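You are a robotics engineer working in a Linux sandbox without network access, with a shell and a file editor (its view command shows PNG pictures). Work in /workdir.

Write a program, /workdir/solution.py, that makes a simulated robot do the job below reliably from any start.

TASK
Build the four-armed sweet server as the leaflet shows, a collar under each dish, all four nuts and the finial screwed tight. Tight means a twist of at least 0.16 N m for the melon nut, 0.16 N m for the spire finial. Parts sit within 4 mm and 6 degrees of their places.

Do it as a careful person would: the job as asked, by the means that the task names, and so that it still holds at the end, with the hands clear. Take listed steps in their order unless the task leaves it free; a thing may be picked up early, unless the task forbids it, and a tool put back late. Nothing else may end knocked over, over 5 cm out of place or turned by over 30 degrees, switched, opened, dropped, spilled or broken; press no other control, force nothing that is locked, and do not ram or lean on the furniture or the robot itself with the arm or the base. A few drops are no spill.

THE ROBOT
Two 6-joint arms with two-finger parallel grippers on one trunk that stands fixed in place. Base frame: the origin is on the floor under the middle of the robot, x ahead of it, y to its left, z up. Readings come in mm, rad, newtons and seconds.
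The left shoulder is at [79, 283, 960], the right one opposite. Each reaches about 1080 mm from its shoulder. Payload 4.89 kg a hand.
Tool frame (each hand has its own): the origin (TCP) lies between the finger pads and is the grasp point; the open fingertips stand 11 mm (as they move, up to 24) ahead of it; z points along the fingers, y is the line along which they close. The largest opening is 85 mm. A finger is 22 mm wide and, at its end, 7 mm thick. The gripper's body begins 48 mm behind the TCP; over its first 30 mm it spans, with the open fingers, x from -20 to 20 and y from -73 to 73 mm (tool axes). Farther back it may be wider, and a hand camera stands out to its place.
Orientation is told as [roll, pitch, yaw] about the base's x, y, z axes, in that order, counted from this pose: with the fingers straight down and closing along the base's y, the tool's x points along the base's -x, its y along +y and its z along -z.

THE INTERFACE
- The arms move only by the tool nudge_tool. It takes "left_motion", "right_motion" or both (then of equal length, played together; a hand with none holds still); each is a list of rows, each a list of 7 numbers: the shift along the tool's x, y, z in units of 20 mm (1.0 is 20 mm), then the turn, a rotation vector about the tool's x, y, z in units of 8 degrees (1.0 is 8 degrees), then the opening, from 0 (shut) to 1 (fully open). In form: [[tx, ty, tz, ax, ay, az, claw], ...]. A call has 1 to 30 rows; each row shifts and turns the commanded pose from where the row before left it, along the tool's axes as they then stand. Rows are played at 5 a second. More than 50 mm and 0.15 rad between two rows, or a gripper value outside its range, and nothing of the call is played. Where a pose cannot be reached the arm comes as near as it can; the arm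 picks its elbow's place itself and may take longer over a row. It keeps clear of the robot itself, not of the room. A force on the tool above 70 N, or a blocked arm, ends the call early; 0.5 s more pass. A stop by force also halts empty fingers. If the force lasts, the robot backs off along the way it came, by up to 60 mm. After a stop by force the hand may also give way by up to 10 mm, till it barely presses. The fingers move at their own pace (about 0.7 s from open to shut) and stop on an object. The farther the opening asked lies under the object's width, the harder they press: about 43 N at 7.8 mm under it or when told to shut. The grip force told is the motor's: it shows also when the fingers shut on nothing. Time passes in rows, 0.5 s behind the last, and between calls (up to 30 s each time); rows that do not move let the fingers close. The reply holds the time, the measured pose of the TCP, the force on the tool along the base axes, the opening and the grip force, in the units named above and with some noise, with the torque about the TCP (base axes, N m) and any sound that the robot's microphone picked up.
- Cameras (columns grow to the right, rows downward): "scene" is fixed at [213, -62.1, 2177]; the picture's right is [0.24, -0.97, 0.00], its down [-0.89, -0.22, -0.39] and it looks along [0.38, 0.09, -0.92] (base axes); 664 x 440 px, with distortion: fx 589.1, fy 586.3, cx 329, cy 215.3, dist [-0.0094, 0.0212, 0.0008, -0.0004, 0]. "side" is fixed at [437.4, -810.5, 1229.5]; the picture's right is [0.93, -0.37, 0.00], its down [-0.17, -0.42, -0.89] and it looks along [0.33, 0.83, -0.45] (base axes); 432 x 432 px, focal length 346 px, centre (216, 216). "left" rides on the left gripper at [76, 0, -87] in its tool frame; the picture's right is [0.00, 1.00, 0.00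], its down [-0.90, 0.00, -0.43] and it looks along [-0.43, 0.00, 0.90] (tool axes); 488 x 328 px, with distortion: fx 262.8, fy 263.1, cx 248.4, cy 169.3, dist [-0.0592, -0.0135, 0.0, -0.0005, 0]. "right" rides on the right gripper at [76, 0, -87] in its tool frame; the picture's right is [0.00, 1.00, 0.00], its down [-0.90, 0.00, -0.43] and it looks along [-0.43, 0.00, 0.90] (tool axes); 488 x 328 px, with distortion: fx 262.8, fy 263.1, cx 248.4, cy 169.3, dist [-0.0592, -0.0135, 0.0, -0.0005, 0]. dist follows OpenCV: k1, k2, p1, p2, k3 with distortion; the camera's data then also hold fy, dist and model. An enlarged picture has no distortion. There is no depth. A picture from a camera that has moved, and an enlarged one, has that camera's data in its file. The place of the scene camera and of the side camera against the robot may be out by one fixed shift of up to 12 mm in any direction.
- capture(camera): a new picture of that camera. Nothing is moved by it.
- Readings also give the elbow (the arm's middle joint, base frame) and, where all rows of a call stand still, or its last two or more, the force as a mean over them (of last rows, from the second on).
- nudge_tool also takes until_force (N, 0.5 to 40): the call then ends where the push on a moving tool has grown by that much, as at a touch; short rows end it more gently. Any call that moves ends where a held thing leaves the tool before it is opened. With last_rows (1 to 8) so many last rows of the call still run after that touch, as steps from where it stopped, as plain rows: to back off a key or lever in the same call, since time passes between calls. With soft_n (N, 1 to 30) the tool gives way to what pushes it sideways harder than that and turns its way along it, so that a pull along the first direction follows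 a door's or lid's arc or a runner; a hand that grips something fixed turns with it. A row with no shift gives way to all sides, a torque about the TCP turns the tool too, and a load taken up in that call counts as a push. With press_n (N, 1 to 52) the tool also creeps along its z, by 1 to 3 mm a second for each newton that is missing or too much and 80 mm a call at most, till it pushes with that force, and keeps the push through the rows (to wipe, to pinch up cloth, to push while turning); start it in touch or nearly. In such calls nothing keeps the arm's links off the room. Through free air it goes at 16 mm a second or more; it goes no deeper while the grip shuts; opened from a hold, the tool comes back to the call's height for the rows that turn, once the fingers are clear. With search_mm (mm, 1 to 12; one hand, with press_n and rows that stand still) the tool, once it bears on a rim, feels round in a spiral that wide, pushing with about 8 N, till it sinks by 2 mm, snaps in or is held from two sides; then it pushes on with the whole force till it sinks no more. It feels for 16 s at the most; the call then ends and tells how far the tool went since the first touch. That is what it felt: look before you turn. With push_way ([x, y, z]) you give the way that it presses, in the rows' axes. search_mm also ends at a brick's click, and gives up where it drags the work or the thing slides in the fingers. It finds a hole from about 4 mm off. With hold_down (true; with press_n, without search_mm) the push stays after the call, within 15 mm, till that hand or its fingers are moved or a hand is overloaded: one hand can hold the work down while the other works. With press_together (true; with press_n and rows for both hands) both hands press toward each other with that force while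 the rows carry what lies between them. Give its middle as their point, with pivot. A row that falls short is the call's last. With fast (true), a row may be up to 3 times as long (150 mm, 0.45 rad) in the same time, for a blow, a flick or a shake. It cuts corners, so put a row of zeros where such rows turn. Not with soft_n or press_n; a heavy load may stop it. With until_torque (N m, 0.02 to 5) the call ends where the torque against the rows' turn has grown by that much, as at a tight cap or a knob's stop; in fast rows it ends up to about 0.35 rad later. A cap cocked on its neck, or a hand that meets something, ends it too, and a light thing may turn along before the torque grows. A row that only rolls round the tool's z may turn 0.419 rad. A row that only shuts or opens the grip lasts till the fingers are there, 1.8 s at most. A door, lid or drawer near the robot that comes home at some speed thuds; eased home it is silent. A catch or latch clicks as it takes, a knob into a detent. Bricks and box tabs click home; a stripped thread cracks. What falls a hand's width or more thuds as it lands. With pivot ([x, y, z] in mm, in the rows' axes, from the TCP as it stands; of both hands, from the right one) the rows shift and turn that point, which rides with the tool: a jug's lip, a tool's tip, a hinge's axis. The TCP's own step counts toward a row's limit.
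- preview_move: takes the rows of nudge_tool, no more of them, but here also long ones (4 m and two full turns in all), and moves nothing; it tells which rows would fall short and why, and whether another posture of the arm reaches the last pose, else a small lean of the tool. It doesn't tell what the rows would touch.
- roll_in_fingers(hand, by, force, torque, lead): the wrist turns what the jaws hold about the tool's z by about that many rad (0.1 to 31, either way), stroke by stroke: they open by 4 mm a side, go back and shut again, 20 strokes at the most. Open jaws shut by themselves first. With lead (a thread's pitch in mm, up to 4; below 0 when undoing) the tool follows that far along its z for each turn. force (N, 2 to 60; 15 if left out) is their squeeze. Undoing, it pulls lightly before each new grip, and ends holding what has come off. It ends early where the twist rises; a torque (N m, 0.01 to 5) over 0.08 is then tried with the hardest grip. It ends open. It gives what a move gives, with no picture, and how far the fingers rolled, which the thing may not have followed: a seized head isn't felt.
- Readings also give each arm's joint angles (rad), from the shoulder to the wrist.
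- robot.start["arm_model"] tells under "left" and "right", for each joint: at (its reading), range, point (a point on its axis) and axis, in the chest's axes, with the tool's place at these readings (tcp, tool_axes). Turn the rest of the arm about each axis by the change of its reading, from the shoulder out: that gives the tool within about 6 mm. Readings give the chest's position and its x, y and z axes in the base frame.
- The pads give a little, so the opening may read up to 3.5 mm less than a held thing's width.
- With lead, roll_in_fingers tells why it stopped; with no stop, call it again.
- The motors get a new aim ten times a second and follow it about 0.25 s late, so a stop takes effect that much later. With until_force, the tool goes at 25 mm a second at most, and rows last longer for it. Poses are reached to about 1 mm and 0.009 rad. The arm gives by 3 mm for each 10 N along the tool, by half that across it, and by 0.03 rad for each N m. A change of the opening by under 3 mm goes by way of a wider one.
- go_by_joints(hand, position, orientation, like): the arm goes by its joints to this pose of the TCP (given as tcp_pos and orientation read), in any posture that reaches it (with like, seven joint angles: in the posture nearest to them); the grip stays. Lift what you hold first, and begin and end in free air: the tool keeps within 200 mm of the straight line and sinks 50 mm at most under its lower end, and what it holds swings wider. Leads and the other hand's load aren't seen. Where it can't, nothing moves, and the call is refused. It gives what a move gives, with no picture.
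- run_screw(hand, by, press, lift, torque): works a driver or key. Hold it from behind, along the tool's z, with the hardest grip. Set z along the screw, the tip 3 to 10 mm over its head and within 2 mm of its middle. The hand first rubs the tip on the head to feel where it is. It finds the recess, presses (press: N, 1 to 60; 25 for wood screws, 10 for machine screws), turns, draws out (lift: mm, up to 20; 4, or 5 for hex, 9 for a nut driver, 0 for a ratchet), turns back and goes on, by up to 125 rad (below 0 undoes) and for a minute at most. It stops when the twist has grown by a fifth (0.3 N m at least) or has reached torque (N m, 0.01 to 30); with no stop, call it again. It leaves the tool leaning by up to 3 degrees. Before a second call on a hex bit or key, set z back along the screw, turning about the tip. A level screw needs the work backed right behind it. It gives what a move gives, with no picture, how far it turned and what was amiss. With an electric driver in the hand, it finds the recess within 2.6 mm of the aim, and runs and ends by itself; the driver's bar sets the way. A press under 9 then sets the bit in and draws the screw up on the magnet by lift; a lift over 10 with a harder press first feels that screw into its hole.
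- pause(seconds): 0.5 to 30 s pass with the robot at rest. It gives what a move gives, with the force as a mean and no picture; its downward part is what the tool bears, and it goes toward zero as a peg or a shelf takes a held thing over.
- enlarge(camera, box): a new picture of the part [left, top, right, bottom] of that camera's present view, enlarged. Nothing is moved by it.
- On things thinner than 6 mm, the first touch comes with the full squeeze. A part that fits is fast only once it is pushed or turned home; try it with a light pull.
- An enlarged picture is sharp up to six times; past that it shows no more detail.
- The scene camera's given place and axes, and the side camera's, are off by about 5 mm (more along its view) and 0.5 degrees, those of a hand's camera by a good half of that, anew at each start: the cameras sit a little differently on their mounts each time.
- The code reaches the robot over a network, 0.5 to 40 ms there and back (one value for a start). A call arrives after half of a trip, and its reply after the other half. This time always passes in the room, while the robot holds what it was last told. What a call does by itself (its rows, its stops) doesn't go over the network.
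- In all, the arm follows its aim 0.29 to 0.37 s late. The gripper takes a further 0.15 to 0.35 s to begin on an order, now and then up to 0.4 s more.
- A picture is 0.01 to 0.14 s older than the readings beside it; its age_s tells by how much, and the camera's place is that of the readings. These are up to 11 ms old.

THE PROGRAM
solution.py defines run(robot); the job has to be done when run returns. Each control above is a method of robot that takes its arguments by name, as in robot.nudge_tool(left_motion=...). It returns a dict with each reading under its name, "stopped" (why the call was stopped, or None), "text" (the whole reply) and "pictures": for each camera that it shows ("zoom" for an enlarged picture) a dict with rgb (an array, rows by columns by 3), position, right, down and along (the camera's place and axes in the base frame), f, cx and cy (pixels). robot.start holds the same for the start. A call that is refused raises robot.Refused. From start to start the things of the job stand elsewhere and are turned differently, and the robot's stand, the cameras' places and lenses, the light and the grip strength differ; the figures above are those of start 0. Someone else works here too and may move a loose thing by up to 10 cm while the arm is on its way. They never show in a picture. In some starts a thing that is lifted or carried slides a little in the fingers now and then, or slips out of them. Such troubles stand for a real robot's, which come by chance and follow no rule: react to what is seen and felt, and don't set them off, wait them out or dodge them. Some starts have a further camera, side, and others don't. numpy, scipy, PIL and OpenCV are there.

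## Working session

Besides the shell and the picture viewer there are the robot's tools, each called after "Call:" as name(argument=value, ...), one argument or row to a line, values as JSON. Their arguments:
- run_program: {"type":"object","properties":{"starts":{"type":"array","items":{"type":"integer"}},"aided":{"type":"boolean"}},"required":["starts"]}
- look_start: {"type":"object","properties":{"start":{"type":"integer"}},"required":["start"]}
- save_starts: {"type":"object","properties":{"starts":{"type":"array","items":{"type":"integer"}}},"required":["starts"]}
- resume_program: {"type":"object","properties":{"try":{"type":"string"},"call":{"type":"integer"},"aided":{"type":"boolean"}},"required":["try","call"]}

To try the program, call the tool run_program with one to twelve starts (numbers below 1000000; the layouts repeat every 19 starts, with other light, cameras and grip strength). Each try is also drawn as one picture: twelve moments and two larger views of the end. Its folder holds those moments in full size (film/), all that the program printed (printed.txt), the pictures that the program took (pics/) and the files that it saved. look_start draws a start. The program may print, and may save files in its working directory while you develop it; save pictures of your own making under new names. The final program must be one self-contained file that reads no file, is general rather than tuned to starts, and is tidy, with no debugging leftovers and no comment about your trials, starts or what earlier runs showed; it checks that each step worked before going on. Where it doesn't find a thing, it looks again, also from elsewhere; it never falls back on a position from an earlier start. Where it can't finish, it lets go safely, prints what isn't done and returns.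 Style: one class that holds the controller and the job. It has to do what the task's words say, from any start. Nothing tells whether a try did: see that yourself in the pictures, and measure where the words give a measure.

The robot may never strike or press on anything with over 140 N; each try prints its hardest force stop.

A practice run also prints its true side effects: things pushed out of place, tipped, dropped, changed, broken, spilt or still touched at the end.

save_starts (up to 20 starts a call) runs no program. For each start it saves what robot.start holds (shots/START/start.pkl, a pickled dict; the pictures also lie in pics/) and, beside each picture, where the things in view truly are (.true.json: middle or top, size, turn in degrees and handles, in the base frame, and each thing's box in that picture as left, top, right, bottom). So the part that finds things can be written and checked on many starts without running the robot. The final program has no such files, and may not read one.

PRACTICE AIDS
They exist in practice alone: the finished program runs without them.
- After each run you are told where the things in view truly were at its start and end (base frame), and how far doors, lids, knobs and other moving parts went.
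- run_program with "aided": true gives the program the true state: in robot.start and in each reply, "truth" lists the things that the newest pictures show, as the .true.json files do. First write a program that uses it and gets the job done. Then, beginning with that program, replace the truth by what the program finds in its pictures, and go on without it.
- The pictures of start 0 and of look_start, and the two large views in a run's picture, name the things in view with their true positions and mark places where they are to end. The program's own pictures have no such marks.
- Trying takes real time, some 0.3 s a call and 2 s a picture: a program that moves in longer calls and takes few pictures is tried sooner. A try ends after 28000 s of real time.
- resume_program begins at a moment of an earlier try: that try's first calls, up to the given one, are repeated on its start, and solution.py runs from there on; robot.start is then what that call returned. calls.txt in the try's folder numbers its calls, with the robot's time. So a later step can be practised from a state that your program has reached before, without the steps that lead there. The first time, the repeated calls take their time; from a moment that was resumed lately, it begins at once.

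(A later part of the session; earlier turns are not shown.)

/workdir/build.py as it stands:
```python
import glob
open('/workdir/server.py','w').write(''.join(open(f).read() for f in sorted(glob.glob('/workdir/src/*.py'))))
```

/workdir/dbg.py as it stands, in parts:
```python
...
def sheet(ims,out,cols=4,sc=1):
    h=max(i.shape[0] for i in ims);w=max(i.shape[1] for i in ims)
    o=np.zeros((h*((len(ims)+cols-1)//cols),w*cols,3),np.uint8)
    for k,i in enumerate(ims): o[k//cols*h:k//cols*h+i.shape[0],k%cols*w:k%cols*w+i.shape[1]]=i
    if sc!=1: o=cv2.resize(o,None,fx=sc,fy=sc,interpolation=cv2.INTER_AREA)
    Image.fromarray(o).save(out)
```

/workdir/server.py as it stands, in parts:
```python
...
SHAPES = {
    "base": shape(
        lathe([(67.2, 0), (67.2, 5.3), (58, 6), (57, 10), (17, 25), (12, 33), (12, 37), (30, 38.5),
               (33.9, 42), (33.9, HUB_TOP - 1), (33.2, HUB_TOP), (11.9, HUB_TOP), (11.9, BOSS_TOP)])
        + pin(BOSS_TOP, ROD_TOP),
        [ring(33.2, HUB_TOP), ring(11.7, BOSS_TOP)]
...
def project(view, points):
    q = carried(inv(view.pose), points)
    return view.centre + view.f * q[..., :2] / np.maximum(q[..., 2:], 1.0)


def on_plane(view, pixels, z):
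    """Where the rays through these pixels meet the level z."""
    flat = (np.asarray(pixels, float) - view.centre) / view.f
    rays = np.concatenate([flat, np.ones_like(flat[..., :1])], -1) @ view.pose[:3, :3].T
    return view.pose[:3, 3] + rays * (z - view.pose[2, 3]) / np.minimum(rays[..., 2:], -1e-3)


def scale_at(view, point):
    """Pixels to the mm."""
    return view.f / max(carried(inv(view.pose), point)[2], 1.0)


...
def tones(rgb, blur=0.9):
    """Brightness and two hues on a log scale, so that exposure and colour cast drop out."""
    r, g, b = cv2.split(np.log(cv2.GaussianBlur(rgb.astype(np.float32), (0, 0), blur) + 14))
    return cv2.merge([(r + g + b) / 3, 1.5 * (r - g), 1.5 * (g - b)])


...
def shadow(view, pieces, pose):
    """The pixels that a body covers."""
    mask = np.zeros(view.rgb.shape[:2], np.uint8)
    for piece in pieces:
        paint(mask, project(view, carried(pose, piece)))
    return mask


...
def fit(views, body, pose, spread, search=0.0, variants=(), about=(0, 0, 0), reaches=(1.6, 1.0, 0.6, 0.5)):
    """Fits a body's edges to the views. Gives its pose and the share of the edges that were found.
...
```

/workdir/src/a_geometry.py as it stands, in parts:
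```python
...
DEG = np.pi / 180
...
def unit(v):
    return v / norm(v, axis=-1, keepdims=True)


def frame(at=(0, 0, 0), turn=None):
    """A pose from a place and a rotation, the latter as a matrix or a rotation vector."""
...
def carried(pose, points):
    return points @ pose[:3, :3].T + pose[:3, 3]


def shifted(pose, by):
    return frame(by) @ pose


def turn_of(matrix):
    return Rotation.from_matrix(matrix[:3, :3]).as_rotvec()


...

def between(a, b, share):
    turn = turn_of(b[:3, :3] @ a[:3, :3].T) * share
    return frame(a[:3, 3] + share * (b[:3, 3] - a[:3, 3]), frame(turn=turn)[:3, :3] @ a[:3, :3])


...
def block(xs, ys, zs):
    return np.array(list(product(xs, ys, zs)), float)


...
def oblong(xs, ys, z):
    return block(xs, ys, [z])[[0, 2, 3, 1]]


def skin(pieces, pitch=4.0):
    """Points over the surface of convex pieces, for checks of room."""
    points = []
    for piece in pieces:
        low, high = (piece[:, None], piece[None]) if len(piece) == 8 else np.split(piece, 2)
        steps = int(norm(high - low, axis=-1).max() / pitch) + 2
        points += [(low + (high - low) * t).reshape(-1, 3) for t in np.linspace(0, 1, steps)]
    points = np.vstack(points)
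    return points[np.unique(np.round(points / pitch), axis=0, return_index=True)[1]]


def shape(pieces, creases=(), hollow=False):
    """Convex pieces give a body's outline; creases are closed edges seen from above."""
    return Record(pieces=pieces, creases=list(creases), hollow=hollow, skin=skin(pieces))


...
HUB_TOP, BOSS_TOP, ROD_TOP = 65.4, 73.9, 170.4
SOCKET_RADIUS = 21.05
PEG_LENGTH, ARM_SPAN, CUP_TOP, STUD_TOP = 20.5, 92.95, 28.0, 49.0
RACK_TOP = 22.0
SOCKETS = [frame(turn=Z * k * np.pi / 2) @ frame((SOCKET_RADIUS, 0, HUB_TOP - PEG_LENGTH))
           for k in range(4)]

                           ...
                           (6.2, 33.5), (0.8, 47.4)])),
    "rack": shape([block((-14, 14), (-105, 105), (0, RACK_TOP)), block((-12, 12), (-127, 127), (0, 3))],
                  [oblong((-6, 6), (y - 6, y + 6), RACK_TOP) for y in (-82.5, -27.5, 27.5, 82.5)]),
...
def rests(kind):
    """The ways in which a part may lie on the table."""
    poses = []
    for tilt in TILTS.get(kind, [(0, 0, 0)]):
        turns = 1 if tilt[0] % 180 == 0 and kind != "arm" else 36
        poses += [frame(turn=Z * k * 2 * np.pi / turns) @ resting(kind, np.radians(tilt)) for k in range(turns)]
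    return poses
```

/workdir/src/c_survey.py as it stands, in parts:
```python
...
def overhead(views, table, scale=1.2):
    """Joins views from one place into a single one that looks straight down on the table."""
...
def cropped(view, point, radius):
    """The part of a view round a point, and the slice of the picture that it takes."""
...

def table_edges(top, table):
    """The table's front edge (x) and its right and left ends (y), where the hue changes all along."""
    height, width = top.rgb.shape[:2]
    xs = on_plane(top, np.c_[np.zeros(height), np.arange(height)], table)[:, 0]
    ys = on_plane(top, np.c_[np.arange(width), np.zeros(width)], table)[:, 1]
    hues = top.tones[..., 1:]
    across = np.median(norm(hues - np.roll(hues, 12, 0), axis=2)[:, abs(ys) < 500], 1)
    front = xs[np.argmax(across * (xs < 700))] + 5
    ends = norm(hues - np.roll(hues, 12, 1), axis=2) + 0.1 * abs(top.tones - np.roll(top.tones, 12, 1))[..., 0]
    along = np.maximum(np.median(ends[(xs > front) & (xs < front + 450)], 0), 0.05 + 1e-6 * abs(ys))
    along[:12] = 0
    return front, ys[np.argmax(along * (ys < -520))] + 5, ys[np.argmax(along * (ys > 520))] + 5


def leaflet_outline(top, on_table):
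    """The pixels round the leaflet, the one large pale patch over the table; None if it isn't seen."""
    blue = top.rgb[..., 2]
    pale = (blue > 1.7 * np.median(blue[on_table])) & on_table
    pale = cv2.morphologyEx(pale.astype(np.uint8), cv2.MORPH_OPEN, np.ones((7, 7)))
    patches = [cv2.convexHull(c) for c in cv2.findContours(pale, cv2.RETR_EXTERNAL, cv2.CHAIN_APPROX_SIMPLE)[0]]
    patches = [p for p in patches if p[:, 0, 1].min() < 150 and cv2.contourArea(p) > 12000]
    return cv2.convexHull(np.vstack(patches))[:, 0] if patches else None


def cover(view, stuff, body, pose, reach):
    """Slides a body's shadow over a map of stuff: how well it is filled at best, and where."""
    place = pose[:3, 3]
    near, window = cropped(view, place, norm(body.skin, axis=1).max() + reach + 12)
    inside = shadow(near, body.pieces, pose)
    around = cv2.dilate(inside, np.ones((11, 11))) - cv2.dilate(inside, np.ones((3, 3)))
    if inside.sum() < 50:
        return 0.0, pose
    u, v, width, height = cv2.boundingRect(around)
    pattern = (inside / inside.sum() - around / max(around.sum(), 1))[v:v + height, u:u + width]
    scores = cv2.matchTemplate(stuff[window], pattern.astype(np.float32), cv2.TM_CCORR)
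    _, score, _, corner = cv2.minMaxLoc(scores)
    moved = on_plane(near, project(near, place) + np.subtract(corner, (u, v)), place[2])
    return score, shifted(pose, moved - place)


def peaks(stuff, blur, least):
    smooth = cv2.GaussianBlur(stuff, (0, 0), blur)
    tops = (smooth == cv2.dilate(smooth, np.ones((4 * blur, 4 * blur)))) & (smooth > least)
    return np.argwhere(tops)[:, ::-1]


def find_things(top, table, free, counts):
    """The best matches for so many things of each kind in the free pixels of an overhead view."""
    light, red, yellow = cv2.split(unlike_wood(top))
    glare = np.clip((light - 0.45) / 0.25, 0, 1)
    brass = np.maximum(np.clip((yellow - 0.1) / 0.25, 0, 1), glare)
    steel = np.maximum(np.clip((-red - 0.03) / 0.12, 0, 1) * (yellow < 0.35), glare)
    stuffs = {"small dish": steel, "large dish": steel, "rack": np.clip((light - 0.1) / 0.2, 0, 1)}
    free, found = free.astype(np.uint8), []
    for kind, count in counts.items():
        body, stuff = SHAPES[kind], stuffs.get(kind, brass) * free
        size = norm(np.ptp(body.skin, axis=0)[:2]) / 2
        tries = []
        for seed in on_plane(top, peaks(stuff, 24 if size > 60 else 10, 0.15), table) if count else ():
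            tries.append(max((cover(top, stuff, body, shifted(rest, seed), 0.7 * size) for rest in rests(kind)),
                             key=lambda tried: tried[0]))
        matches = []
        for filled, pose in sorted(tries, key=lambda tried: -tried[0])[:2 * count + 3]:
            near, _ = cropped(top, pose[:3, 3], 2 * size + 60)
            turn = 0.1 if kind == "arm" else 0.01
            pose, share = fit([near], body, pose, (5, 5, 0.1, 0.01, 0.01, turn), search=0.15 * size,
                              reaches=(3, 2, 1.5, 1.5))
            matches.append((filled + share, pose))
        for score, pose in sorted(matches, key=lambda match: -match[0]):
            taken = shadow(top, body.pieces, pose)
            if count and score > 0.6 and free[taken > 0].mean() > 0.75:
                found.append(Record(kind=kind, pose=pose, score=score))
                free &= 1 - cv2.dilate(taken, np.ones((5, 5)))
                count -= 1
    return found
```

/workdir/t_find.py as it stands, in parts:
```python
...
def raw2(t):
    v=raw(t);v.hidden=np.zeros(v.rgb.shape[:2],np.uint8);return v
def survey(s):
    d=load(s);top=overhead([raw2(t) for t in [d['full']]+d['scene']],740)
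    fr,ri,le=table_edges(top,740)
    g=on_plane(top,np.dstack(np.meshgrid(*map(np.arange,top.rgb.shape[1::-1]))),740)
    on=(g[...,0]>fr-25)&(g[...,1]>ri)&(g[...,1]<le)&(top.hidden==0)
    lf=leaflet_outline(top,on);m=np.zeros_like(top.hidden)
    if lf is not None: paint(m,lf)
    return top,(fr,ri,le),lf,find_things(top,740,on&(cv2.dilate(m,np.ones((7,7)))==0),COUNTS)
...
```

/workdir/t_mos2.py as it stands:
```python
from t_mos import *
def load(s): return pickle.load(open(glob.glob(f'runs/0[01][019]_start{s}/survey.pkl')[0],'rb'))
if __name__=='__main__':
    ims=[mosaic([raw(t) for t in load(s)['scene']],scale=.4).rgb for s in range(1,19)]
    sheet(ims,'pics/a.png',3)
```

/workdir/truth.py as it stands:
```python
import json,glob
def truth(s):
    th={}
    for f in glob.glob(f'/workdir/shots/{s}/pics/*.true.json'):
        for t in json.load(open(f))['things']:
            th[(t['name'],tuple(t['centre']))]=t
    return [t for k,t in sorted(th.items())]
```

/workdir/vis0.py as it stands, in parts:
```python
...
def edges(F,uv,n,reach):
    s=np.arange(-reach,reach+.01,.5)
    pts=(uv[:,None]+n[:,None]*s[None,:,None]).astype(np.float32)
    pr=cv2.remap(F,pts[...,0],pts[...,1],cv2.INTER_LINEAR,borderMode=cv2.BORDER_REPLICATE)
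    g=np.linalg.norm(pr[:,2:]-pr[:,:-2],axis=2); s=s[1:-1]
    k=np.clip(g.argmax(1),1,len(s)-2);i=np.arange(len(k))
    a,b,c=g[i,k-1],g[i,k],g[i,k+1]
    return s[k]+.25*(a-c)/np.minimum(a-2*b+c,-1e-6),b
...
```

View /workdir/pics/a.png

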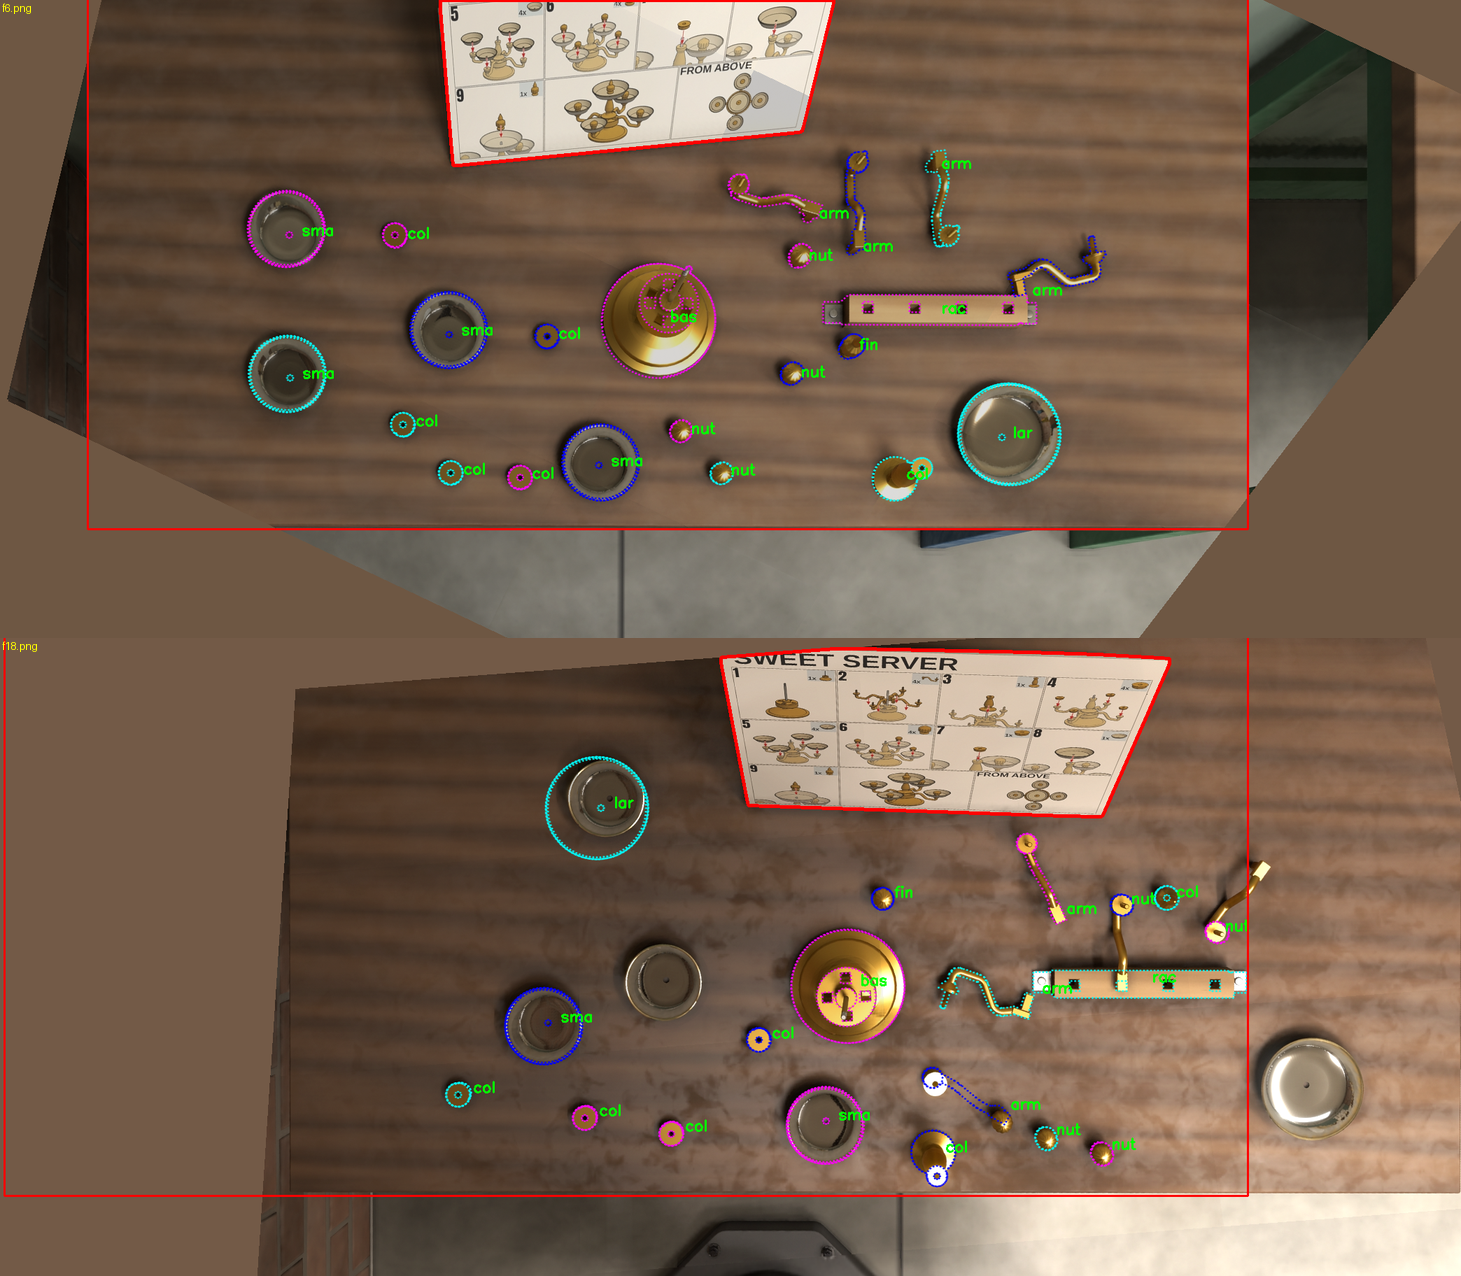

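```bash
cd /workdir && python - <<'E'
s=open('src/c_survey.py').read()
i=s.index('def table_edges');j=s.index('def leaflet_outline')
s=s[:i]+'''def front_edge(top, table):
    """The x of the table's front edge, where the hue changes all along a row."""
    height, width = top.rgb.shape[:2]
    xs = on_plane(top, np.c_[np.zeros(height), np.arange(height)], table)[:, 0]
    hues = top.tones[:, width // 4:-width // 4, 1:]
    return xs[np.argmax(np.median(norm(hues - np.roll(hues, 12, 0), axis=2), 1) * (xs < 700))] + 5


'''+s[j:]
s=s.replace('''    patches = [p for p in patches if p[:, 0, 1].min() < 150 and cv2.contourArea(p) > 12000]
''','''    patches = [p for p in patches if cv2.contourArea(p) > 12000 and p[:, 0, 1].min() < 150
               and abs(p[:, 0, 0].mean() / blue.shape[1] - 0.5) < 0.25]
''')
i=s.index('    free, found = free.astype')
s=s[:i]+'''    free, wanted, found = free.astype(np.uint8), dict(counts), []
    for group in (["base"], ["large dish", "small dish"], ["column"], ["arm"], ["rack"],
                  ["collar", "finial", "nut"]):
        matches = [match for kind in group if wanted.get(kind)
                   for match in matches_for(top, table, stuffs.get(kind, brass) * free, kind)]
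        for match in sorted(matches, key=lambda match: -match.score):
            taken = shadow(top, SHAPES[match.kind].pieces, match.pose)
            if wanted[match.kind] and match.score > 0.95 and free[taken > 0].mean() > 0.7:
                found.append(match)
                wanted[match.kind] -= 1
                free &= 1 - cv2.dilate(taken, np.ones((5, 5)))
    return found
'''
i=s.index('def find_things')
s=s[:i]+'''def matches_for(top, table, stuff, kind):
    """Tries a kind of part on every patch of its stuff. The score counts both filling and edges."""
    body, poses = SHAPES[kind], rests(kind)
    size = norm(np.ptp(body.skin, axis=0)[:2]) / 2
    for seed in on_plane(top, peaks(stuff, 20 if size > 60 else 10, 0.12), table):
        filled, pose = max((cover(top, stuff, body, shifted(rest, seed), 0.7 * size) for rest in poses),
                           key=lambda tried: tried[0])
        if filled > (0.05 if body.hollow else 0.3):
            spread = (5, 5, 0.1, 0.01, 0.01, 0.1) if kind == "arm" else (5, 5, 0.1, 0, 0, 0)
            pose, share = fit([cropped(top, pose[:3, 3], 2 * size + 60)[0]], body, pose, spread,
                              search=(0.7 if body.hollow else 0.1) * size, reaches=(3, 2, 1.5, 1.5))
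            yield Record(kind=kind, pose=pose, score=share + (0.3 + filled / 2 if body.hollow else filled))


'''+s[i:]
open('src/c_survey.py','w').write(s)
s=open('t_find.py').read()
s=s.replace("fr,ri,le=table_edges(top,740)","fr,ri,le=front_edge(top,740),-899,839")
open('t_find.py','w').write(s)
E
python build.py; export OMP_NUM_THREADS=1 OPENBLAS_NUM_THREADS=1; (python t_find.py 0 1 2 3 4 5 6 7 8 > /tmp/a.txt 2>&1 & python t_find.py 9 10 11 12 13 14 15 16 17 18 > /tmp/b.txt 2>&1; wait); cat /tmp/a.txt /tmp/b.txt
```

```text
0 19s [ 573. -899.  839.] 22 off [8.69 2.18] max 1.9 bas1.74 lar1.61 sma1.55 rac1.25 col1.92 arm1.71 col1.88 fin1.84 nut1.80
1 15s [ 562. -899.  839.] 22 off [-3.28 11.27] max 5.1 bas1.84 lar1.47 sma1.34 rac1.35 col1.95 arm1.75 col1.89 fin1.57 nut1.81
2 14s [ 553. -899.  839.] 21 off [-14.22   2.47] max 68.8 bas1.70 lar1.57 sma1.42 rac1.23 col1.96 arm0.97 col1.90 fin1.94 nut1.76
3 19s [ 611. -899.  839.] 22 off [-5.39 -2.81] max 1.4 bas1.77 lar1.46 sma1.38 rac1.51 col1.89 arm1.70 col1.82 fin1.76 nut1.77
4 18s [ 573. -899.  839.] 22 off [6.22 5.88] max 2.4 bas1.72 lar1.51 sma1.62 rac1.14 col1.94 arm1.65 col1.88 fin1.78 nut1.81
5 16s [ 564. -899.  839.] 22 off [-2.94  7.01] max 2.8 bas1.69 lar1.52 sma1.60 rac1.18 col1.82 arm1.76 col1.89 fin1.94 nut1.84
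6 16s [ 609. -899.  839.] 22 off [-8.36 -4.64] max 6.6 bas1.62 lar1.49 sma1.47 rac1.15 col1.91 arm1.30 col1.90 fin1.83 nut1.83
7 16s [ 587. -899.  839.] 22 off [14.03 -9.11] max 7.1 bas1.59 lar1.51 sma1.35 rac1.31 col1.93 arm1.38 col1.92 fin1.94 nut1.76
8 15s [ 617. -899.  839.] 22 off [-4.18  1.62] max 5.6 bas1.74 lar1.42 sma1.62 rac1.53 col1.89 arm1.07 col1.90 fin1.54 nut1.77
9 15s [ 575. -899.  839.] 22 off [5.82 1.17] max 2.0 bas1.86 lar1.38 sma1.43 rac1.25 col1.97 arm1.73 col1.84 fin1.38 nut1.84
10 19s [ 573. -899.  839.] 22 off [  7.21 -15.72] max 5.8 bas1.71 lar1.49 sma1.55 rac1.26 col1.92 arm1.70 col1.92 fin1.87 nut1.84
11 15s [ 572. -899.  839.] 22 off [-0.3  -0.09] max 27.9 bas1.77 lar1.43 sma1.59 rac1.20 col1.91 arm0.99 col1.84 fin1.46 nut1.81
12 17s [ 570. -899.  839.] 22 off [ 1.03 -9.19] max 3.4 bas1.76 lar1.49 sma1.42 rac1.27 col1.91 arm1.77 col1.89 fin1.51 nut1.84
13 17s [ 567. -899.  839.] 22 off [-0.65 -2.37] max 1.5 bas1.84 lar1.43 sma1.53 rac1.55 col1.82 arm1.69 col1.90 fin1.83 nut1.80
14 17s [ 567. -899.  839.] 22 off [-3.65 -4.87] max 4.9 bas1.64 lar1.44 sma1.53 rac1.40 col1.92 arm1.47 col1.88 fin1.28 nut1.71
15 16s [ 568. -899.  839.] 22 off [1.37 6.29] max 3.2 bas1.73 lar1.43 sma1.47 rac1.24 col1.91 arm1.62 col1.92 fin1.82 nut1.68
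16 17s [ 560. -899.  839.] 22 off [-8.03 -1.02] max 5.5 bas1.65 lar1.60 sma1.34 rac1.22 col1.87 arm1.30 col1.89 fin1.50 nut1.82
17 16s [ 563. -899.  839.] 22 off [-2.92  1.6 ] max 2.7 bas1.68 lar1.43 sma1.59 rac1.35 col1.81 arm1.04 col1.91 fin1.79 nut1.70
18 17s [ 576. -899.  839.] 22 off [ 7.84 -1.81] max 1.2 bas1.84 lar1.51 sma1.31 rac1.42 col1.68 arm1.64 col1.61 fin1.84 nut1.74
```

```bash
cd /workdir && python - <<'E'
from dbg import *
ims=[]
for s in (2,6,7,8,11,14,16,17):
    im=np.array(Image.open(f'pics/f{s}.png'));F=pickle.load(open(f'shots/{s}/found.pkl','rb'))[2]
    f=min([f for f in F if f.kind=='arm'],key=lambda f:f.score);c=carried(f.pose,np.array([48,0,0]))
    u,v=int((840-c[1])*1.2),int((1240-c[0])*1.2);ims.append(cv2.resize(im[v-90:v+90,u-120:u+120],None,fx=1.6,fy=1.6))
sheet(ims,'pics/a.png',4)
E
```

```text
(no output)
```

View /workdir/pics/a.png

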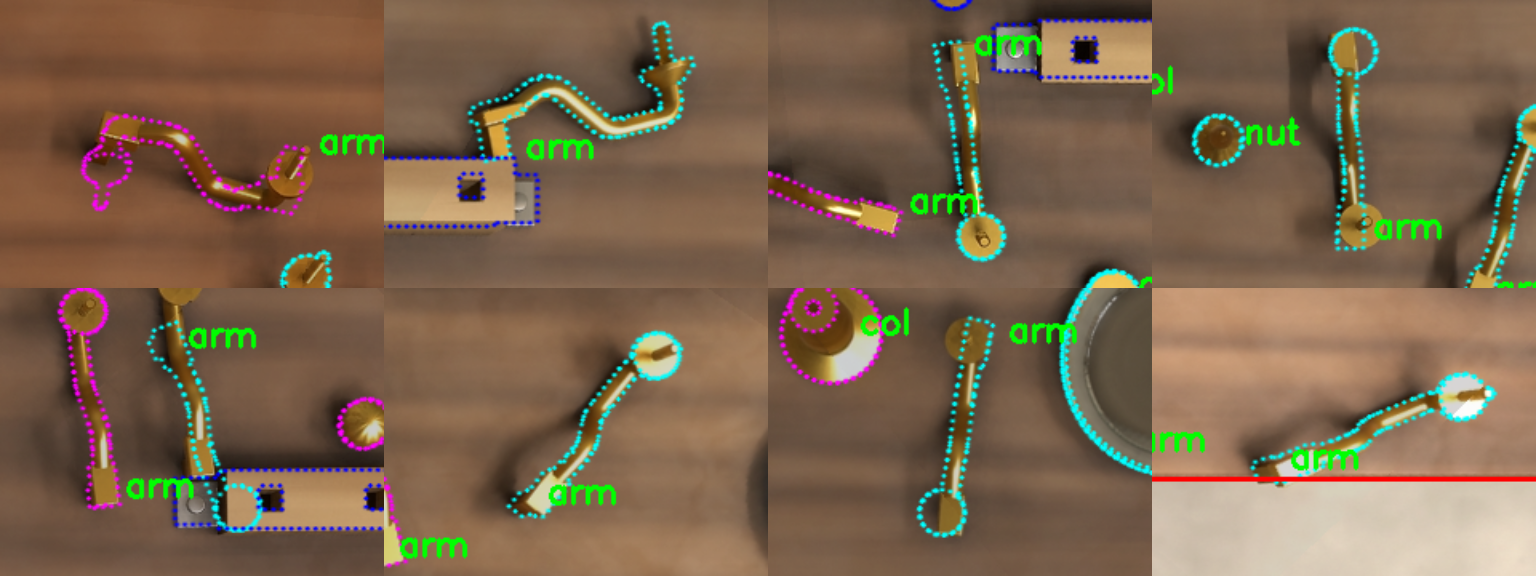

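```bash
cd /workdir && python - <<'E'
s=open('src/c_survey.py').read()
i=s.index('def cover');j=s.index('def peaks')
s=s[:i]+'''def cover(view, stuff, body, pose, reach):
    """Slides a body's shadow over a map of stuff: how well it is filled at best, and where."""
    place = pose[:3, 3]
    near, window = cropped(view, place, norm(body.skin, axis=1).max() + reach + 12)
    inside = shadow(near, body.pieces, pose)
    if inside.sum() < 50:
        return 0.0, pose
    around = cv2.dilate(inside, np.ones((11, 11))) - cv2.dilate(inside, np.ones((3, 3)))
    u, v, width, height = cv2.boundingRect(around)
    pattern = (inside / inside.sum() - around / max(around.sum(), 1))[v:v + height, u:u + width]
    n = int(reach * scale_at(view, place))
    area = np.pad(stuff[window], n)[v:v + height + 2 * n, u:u + width + 2 * n]
    _, score, _, corner = cv2.minMaxLoc(cv2.matchTemplate(area, pattern.astype(np.float32), cv2.TM_CCORR))
    return score, shifted(pose, on_plane(near, project(near, place) + corner - n, place[2]) - place)


'''+s[j:]
i=s.index('        filled, pose = max((cover');j=s.index('def find_things')
s=s[:i]+'''        tries = [cover(top, stuff, body, shifted(rest, seed), 0.8 * size) for rest in poses]
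        for filled, pose in sorted(tries, key=lambda tried: -tried[0])[:4]:
            if filled > (0.05 if body.hollow else 0.3):
                spread = (5, 5, 0.1, 0.01, 0.01, 0.1) if len(poses) > 1 else (5, 5, 0.1, 0, 0, 0)
                pose, share = fit([cropped(top, pose[:3, 3], 2 * size + 60)[0]], body, pose, spread,
                                  search=size * body.hollow, reaches=(4, 3, 2, 1.5))
                filled = cover(top, stuff, body, pose, 1)[0]
                yield Record(kind=kind, pose=pose, score=share + (0.3 + filled / 2 if body.hollow else filled))


'''+s[j:]
open('src/c_survey.py','w').write(s)
E
cat > find_all.sh <<'E'
python build.py; export OMP_NUM_THREADS=1 OPENBLAS_NUM_THREADS=1; (python t_find.py 0 1 2 3 4 5 6 7 8 > /tmp/a.txt 2>&1 & python t_find.py 9 10 11 12 13 14 15 16 17 18 > /tmp/b.txt 2>&1; wait); cat /tmp/a.txt /tmp/b.txt | sed 's/ -899.  839.//'
E
bash find_all.sh
```

```text
0 24s [ 573.] 22 off [8.68 2.16] max 1.9 bas1.73 lar1.62 sma1.55 rac1.28 col1.93 arm1.91 col1.89 fin1.84 nut1.83
1 16s [ 562.] 22 off [-3.29 11.27] max 5.1 bas1.84 lar1.44 sma1.34 rac1.36 col1.95 arm1.81 col1.89 fin1.52 nut1.85
2 22s [ 553.] 22 off [-13.89   3.14] max 5.4 bas1.69 lar1.56 sma1.41 rac1.22 col1.94 arm1.83 col1.91 fin1.93 nut1.84
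3 23s [ 611.] 22 off [-5.39 -2.81] max 1.4 bas1.77 lar1.45 sma1.35 rac1.52 col1.87 arm1.84 col1.80 fin1.75 nut1.80
4 21s [ 573.] 22 off [6.26 5.92] max 2.4 bas1.71 lar1.47 sma1.60 rac1.16 col1.94 arm1.70 col1.89 fin1.81 nut1.83
5 18s [ 564.] 22 off [-2.93  7.01] max 2.8 bas1.70 lar1.41 sma1.59 rac1.17 col1.81 arm1.89 col1.90 fin1.94 nut1.84
6 20s [ 609.] 22 off [-8.39 -4.63] max 6.9 bas1.62 lar1.49 sma1.47 rac1.17 col1.90 arm1.66 col1.91 fin1.84 nut1.88
7 17s [ 587.] 22 off [14.03 -9.22] max 6.1 bas1.58 lar1.50 sma1.39 rac1.22 col1.94 arm1.94 col1.90 fin1.94 nut1.75
8 19s [ 617.] 22 off [-4.17  1.62] max 5.6 bas1.75 lar1.42 sma1.62 rac1.54 col1.89 arm1.88 col1.86 fin1.51 nut1.77
9 17s [ 575.] 22 off [5.8  1.18] max 2.0 bas1.85 lar1.33 sma1.44 rac1.26 col1.97 arm1.77 col1.86 fin1.40 nut1.83
10 21s [ 573.] 22 off [  7.22 -15.74] max 5.8 bas1.72 lar1.50 sma1.55 rac1.25 col1.93 arm1.73 col1.92 fin1.89 nut1.85
11 22s [ 572.] 22 off [0.48 0.41] max 6.8 bas1.81 lar1.39 sma1.59 rac1.28 col1.91 arm1.86 col1.84 fin1.43 nut1.84
12 20s [ 570.] 22 off [ 1.05 -9.19] max 3.4 bas1.76 lar1.46 sma1.42 rac1.32 col1.91 arm1.81 col1.85 fin1.50 nut1.84
13 17s [ 567.] 22 off [-0.64 -2.36] max 1.5 bas1.84 lar1.43 sma1.54 rac1.56 col1.83 arm1.85 col1.90 fin1.84 nut1.80
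14 21s [ 567.] 22 off [-3.64 -4.84] max 4.9 bas1.64 lar1.42 sma1.53 rac1.39 col1.90 arm1.52 col1.88 fin1.79 nut1.62
15 18s [ 568.] 22 off [1.39 6.3 ] max 3.3 bas1.73 lar1.43 sma1.47 rac1.24 col1.91 arm1.71 col1.94 fin1.44 nut1.75
16 18s [ 560.] 22 off [-8.02 -1.  ] max 5.6 bas1.64 lar1.60 sma1.33 rac1.20 col1.88 arm1.88 col1.89 fin1.49 nut1.79
17 18s [ 563.] 22 off [-2.93  1.6 ] max 2.7 bas1.67 lar1.41 sma1.58 rac1.36 col1.79 arm1.37 col1.91 fin1.78 nut1.70
18 20s [ 576.] 22 off [ 7.83 -1.81] max 1.2 bas1.86 lar1.44 sma1.32 rac1.46 col1.66 arm1.68 col1.61 fin1.85 nut1.76
```

```bash
cd /workdir; cat > t_rack.py <<'E'
from t_find import *
V=[]
for s in (0,3,5,7,8,10,13,16):
    d=load(s);top=overhead([raw2(t) for t in [d['full']]+d['scene']],740,2.0)
    f=[f for f in pickle.load(open(f'shots/{s}/found.pkl','rb'))[2] if f.kind=='rack'][0]
    V.append((cropped(top,f.pose[:3,3],170)[0],f.pose))
def body(p):
    w,l,h,pi,ho,tw,tl=p
    return shape([block((-w,w),(-l,l),(0,h)),block((-tw,tw),(-tl,tl),(0,2))],[oblong((-ho,ho),(y*pi-ho,y*pi+ho),h) for y in(-1.5,-.5,.5,1.5)]+[oblong((-w,w),(-l,l),h)])
def sc(p):
    b=body(p);return np.mean([fit([v],b,P,(5,5,.1,0,0,.01),reaches=(3,2,1,1))[1] for v,P in V])
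p=np.array([14,105,22,55,6,12,127.]);best=sc(p)
for st in(2,1,1,.5):
    for k in range(7):
        for sg in(1,-1):
            while True:
                q=p.copy();q[k]+=sg*st*(.3 if k in(3,4) else 1);c=sc(q)
                if c<=best: break
                p,best=q,c
print(p,best)
E
python t_rack.py
```

```text
[ 16.  105.   22.5  54.7   5.4  11.5 126.5] 0.9067885726690292
```

```bash
cd /workdir && python - <<'E'
s=open('src/a_geometry.py').read()
s=s.replace('RACK_TOP = 22.0','RACK_TOP = 22.5')
i=s.index('    "rack": shape');j=s.index('}\nCOUNTS')
s=s[:i]+'''    "rack": shape([block((-16, 16), (-105, 105), (0, RACK_TOP)), block((-11.5, 11.5), (-126.5, 126.5), (0, 3))],
                  [oblong((-5.4, 5.4), (y - 5.4, y + 5.4), RACK_TOP) for y in (-82, -27.4, 27.4, 82)]
                  + [oblong((-16, 16), (-105, 105), RACK_TOP)]),
'''+s[j:]
i=s.index('def skin');j=s.index('def shape')
s=s[:i]+'''def skin(pieces, pitch=4.0):
    """Points over convex pieces, for checks of room."""
    points = []
    for piece in pieces:
        if len(piece) == 8:
            points.append(block(*(np.linspace(low, high, int((high - low) / pitch) + 2)
                                  for low, high in zip(piece[0], piece[-1]))))
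        else:
            low, high = np.split(piece, 2)
            points.append(np.vstack(np.linspace(low, high, int(norm(high - low, axis=1).max() / pitch) + 2)))
    points = np.vstack(points)
    return points[np.unique(np.round(points / pitch), axis=0, return_index=True)[1]]


'''+s[j:]
s=s.replace('''def between(a, b, share):
    turn = turn_of(b[:3, :3] @ a[:3, :3].T) * share
    return frame(a[:3, 3] + share * (b[:3, 3] - a[:3, 3]), frame(turn=turn)[:3, :3] @ a[:3, :3])
''','''def spun(angle):
    return frame(turn=Z * angle)


def turned(pose, turn):
    """The pose turned about its own origin by a rotation vector in base axes."""
    return frame(pose[:3, 3], frame(turn=turn)[:3, :3] @ pose[:3, :3])


def swing(a, b):
    """The smallest rotation that takes one direction to another."""
    across = np.cross(a, b)
    return unit(across + 1e-12) * np.arctan2(norm(across), a @ b)


def between(a, b, share):
    return shifted(turned(a, share * turn_of(b @ inv(a))), share * (b - a)[:3, 3])
''')
s=s.replace('frame(turn=Z * k * np.pi / 2) @ frame((SOCKET_RADIUS, 0, HUB_TOP - PEG_LENGTH))\n           for k in range(4)]','spun(k * np.pi / 2) @ frame((SOCKET_RADIUS, 0, HUB_TOP - PEG_LENGTH)) for k in range(4)]')
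s=s.replace('frame(turn=Z * k * 2 * np.pi / turns)','spun(k * 2 * np.pi / turns)')
open('src/a_geometry.py','w').write(s)
E
cat > src/d_arms.py <<'E'


# ---------------------------------------------------------------- the arms and hands
# A hand's frame is its tool frame turned so that z points back to the wrist and the camera sits at -x.

SIDES = {"left": 1, "right": -1}
TOOL_AXES = np.array([-1, 1, -1])
SHOULDER = np.array([60.0, -420.0, 960.0])
UPPER_ARM, FOREARM, WRIST_STEP, WRIST_SIDE, HAND_LENGTH = 425.0, 392.0, 100.0, 134.0, 242.0
FULL_GAP = 85.0


def posture(hand, poses):
    """For poses of a hand: the reach that is left (below 0: none), the last joint's angle, and
    the centres of balls that make up the wrist and forearm. The left arm mirrors the right one."""
    mirror = np.array([1, -SIDES[hand], 1])
    at, across, along = poses[..., :3, 3] * mirror, -poses[..., :3, 0] * mirror, -poses[..., :3, 2] * mirror
    wrist = at - HAND_LENGTH * along - SHOULDER
    bearing = np.arctan2(wrist[..., 1], wrist[..., 0]) - np.arcsin(
        np.minimum(WRIST_SIDE / norm(wrist[..., :2], axis=-1), 1))
    outward = np.stack([np.cos(bearing), np.sin(bearing), 0 * bearing], -1)
    sideways = np.cross(Z, outward)
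    step = unit(np.cross(along, sideways))
    knuckle = wrist - WRIST_STEP * step
    end = knuckle - WRIST_SIDE * sideways
    span = norm(end, axis=-1)
    roll = np.arctan2(-(across * np.cross(along, step)).sum(-1), -(across * step).sum(-1))
    slack = np.minimum.reduce([UPPER_ARM + FOREARM - span, span - 220, (2.98 - abs(roll)) * 600,
                               (-along[..., 2] - 0.3) * 600])
    rise = np.sqrt(np.maximum(UPPER_ARM ** 2 - (span / 2 + 15) ** 2, 0))[..., None]
    elbow = end / 2 + rise * np.cross(unit(end), sideways)
    balls = [wrist, (wrist + knuckle) / 2, knuckle + 10 * sideways]
    balls += [knuckle + (end - knuckle) * t for t in (0.35, 0.7, 1.05)] + [end + (elbow - end) * t for t in (0.15, 0.3)]
    return Record(slack=slack, roll=roll, balls=(np.stack(balls, -2) + SHOULDER) * mirror)


def finger_reach(gap):
    """How far the fingertips stand ahead of the TCP."""
    return np.sqrt(57.5 ** 2 - (gap / 2 - 5.5) ** 2) - 33


def hand_boxes(gap):
    """Opposite corners of boxes round a hand: four at the fingers, four at their links, then the body."""
    y, z = gap / 2, -finger_reach(gap)
    halves = [((-11, y, z), (11, y + 7.5, z + 38)), ((-11, y + 6, z + 6), (11, y + 14, z + 40)),
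              ((-19, y + 1, z + 37), (19, y + 28, z + 52)), ((-20, min(y + 1, 20), z + 48), (20, max(62, y + 33), 95))]
    boxes = [np.multiply(half, (1, side, 1)) for half in halves for side in (1, -1)]
    boxes += [((-20, -30, 48), (20, 30, 80)), ((-38, -38, 78), (38, 38, 250)), ((-100, -18, 82), (54, 18, 118))]
    return np.sort(np.array(boxes, float), axis=1)


def room(hand, pose, boxes, points, table):
    """How far each box of the hand, and last the wrist, stays from the points and the table."""
    balls = posture(hand, pose).balls
    near = points[(abs(points[:, :2] - pose[:2, 3]) < 420).all(1)]
    local = carried(inv(pose), near)
    local = local[((local > boxes.min((0, 1)) - 25) & (local < boxes.max((0, 1)) + 25)).all(1)]
    outside = np.maximum(np.maximum(boxes[:, :1] - local, local - boxes[:, 1:]), 0)
    gaps = np.sqrt((outside ** 2).sum(2).min(1, initial=25 ** 2))
    lowest = pose[2, 3] + (boxes * pose[2, :3]).min(1).sum(1)
    high = near[near[:, 2] > balls[:, 2].min() - 75]
    wrist = min(norm(high - balls[:, None], axis=2).min(initial=75), balls[:, 2].min() - table) - 50
    return np.r_[np.minimum(gaps, lowest - table), wrist]


def awkwardness(hand, poses, gap, points, table):
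    """A cost for taking the hand through these poses: infinite where it lacks reach or room."""
    slack = posture(hand, np.array(poses)).slack.min()
    if slack < 8:
        return np.inf
    boxes, cost = hand_boxes(gap), max(50 - slack, 0) / 25
    for pose in poses:
        gaps = room(hand, pose, boxes, points, table)
        if gaps[:4].min() < 0.6 or gaps[4:].min() < 3:
            return np.inf
        cost += (np.exp(-gaps[:4] / 3).sum() + 4 * np.exp(-gaps[4:] / 6).sum()) / 2
    return cost


def sweep(hand, start, goal):
    """Poses along a straight line, with the last joint turning evenly within its range."""
    tip = swing(start[:3, 2], goal[:3, 2])
    first, last = posture(hand, np.array([start, goal])).roll
    way = (goal - start)[:3, 3]
    steps = int(max(norm(way) / 35, (norm(tip) + abs(last - first)) / 0.13)) + 1
    poses = []
    for share in np.arange(1, steps + 1) / steps:
        pose = shifted(turned(start, share * tip), share * way)
        missing = first + share * (last - first) - posture(hand, pose).roll
        poses.append(pose @ spun(SIDES[hand] * missing))
    return poses


def raised(hand, pose, height):
    """The pose lifted to a height, and drawn toward the shoulder as far as the reach demands."""
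    pose = shifted(pose, Z * max(height - pose[2, 3], 0))
    inward = unit((SHOULDER * (1, -SIDES[hand], 1) - pose[:3, 3]) * (1, 1, 0))
    options = np.array([shifted(pose, inward * d) for d in range(0, 200, 10)])
    return options[np.argmax(posture(hand, options).slack > 7)]


def route(hand, start, goal, boxes, points, table):
    """The lowest clear way between two poses, or None."""
    margin = min(12, *(room(hand, end, boxes, points, table).min() - 1 for end in (start, goal)))
    for height in table + np.array([0, 50, 75, 100, 130, 170, 210, 250, 300, 360]):
        corners = [start, raised(hand, start, height), raised(hand, goal, height), goal]
        path = [pose for a, b in zip(corners, corners[1:]) if not np.allclose(a, b) for pose in sweep(hand, a, b)]
        checks = path + [between(a, b, 0.5) for a, b in zip([start] + path, path)]
        if all(posture(hand, pose).slack > 1 and room(hand, pose, boxes, points, table).min() > margin
               for pose in checks):
            return path
    return None


# ---------------------------------------------------------------- grips

def pinch(at, width, drop, axis=None):
    """A place to pinch a part: how wide it is there, and how far the fingertips may reach below."""
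    return Record(at=np.array(at, float), width=width, drop=drop, axis=axis)


PINCHES = {
    "base": [pinch((0, 0, 152), 5.8, 15)],
    "arm": [pinch((4, 0, 27), 12.2, 5.2, Y), pinch((ARM_SPAN, 0, 26.2), 22.9, 8, X)],
    "column": [pinch((0, 0, 72), 23.0, 12)],
    "collar": [pinch((0, 0, 9.3), 28.2, 7.6)],
    "nut": [pinch((0, 0, 15), 24.5, 9)],
    "finial": [pinch((0, 0, 17), 25.4, 10)],
}
WALLS = {"small dish": 38.0, "large dish": 53.0}
WALL_SLOPE = 27 * DEG
LEANS = np.array([0, 12, -12, 22, -22, 30, -30, 38, -38, 46, -46]) * DEG
ROUND = [spun(a) for a in np.arange(24) * 15 * DEG]


def grips(part, table):
    """Ways to hold a part. The hand poses of one grip differ by a turn about a round part's axis."""
    if part.kind in WALLS:
        at_wall = frame((0, WALLS[part.kind], 8), -X * WALL_SLOPE) @ frame((0, 0, finger_reach(4)))
        for flip in (0, np.pi):
            yield Record(poses=[part.pose @ turn @ at_wall @ spun(flip) for turn in ROUND], width=4, lean=0, spare=False)
        return
    for lean, (rank, place) in product(LEANS, enumerate(PINCHES[part.kind])):
        at = carried(part.pose, place.at)
        if place.axis is None and abs(part.pose[2, 2]) > 0.9:
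            groups = [[turn[:3, 1] for turn in ROUND]]
        else:
            axis = unit(np.cross(Z, part.pose[:3, 2])) if place.axis is None else part.pose[:3, :3] @ place.axis
            groups = [[axis], [-axis]] if abs(axis[2]) < 0.3 else []
        offset = 6 * np.clip(lean / (30 * DEG), -1, 1)
        depth = (min(place.drop, at[2] - table - 1.5) - (11 - abs(offset)) * abs(np.sin(lean))) / np.cos(lean)
        hold = frame(turn=Y * lean) @ frame((-offset, 0, finger_reach(place.width) - depth))
        for axes in groups:
            across = [unit(np.cross(y, Z)) for y in axes]
            yield Record(poses=[frame(at, np.c_[x, y, np.cross(x, y)]) @ hold for x, y in zip(across, axes)],
                         width=place.width, lean=abs(lean), spare=rank > 0)
E
python build.py; python - <<'E'
from dbg import *
import time
for s in (0,3):
  d=pickle.load(open(f'shots/{s}/start.pkl','rb'))
  for h in SIDES:
    P=frame(d[h+'_tcp_pos'],Rotation.from_euler('xyz',d[h+'_orientation']).as_matrix());p=posture(h,P)
    print(h,p.slack,p.roll,d[h+'_joint angles'][-1],posture(h,P@spun(.1)).roll-p.roll,p.balls[[0,2,5,7]].round().tolist(),d[h+'_elbow'])
print({k:len(v.skin) for k,v in SHAPES.items()})
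F=pickle.load(open('shots/0/found.pkl','rb'))[2]
pts=np.vstack([carried(f.pose,SHAPES[f.kind].skin) for f in F]);print(len(pts))
t=time.time();print(room('right',frame((720,0,800)),hand_boxes(30),pts,740),time.time()-t)
a=frame((720,0,820));b=frame((900,-300,820),Z*2.5)@frame(turn=Y*.5)
t=time.time();r=route('right',a,b,hand_boxes(30),pts,740);print(len(r),max(p[2,3] for p in r),np.abs(r[-1]-b).max(),time.time()-t)
E
```

```text
left 276.9108883845893 -0.14128781922235042 -0.141 0.09999999999999999 [[579.0, 358.0, 1247.0], [482.0, 335.0, 1247.0], [460.0, 484.0, 1247.0], [344.0, 460.0, 1286.0]] [98.4, 418.2, 1381.6]
right 237.58086239648412 0.2634149196603065 0.264 -0.09999999999999992 [[539.0, -153.0, 1346.0], [440.0, -169.0, 1346.0], [479.0, -315.0, 1346.0], [357.0, -340.0, 1355.0]] [95.6, -405.3, 1384.6]
left 288.1436478968717 0.13029529223887615 0.131 0.10000000000000003 [[513.0, 225.0, 1303.0], [413.0, 229.0, 1303.0], [433.0, 378.0, 1303.0], [310.0, 387.0, 1324.0]] [51.4, 413.2, 1384.2]
right 246.66373499598103 0.0727183883618761 0.072 -0.1 [[603.0, -247.0, 1305.0], [503.0, -244.0, 1305.0], [513.0, -395.0, 1305.0], [390.0, -397.0, 1325.0]] [129.6, -407.2, 1376.0]
{'base': 1689, 'arm': 502, 'column': 544, 'collar': 84, 'small dish': 396, 'large dish': 440, 'nut': 172, 'finial': 234, 'rack': 3507}
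11114
[25. 25. 25. 25. 25. 25. 25. 25. 25. 25. 25. 25.] 0.0017442703247070312
27 820.0 4.974433123792491e-13 0.07268691062927246
```

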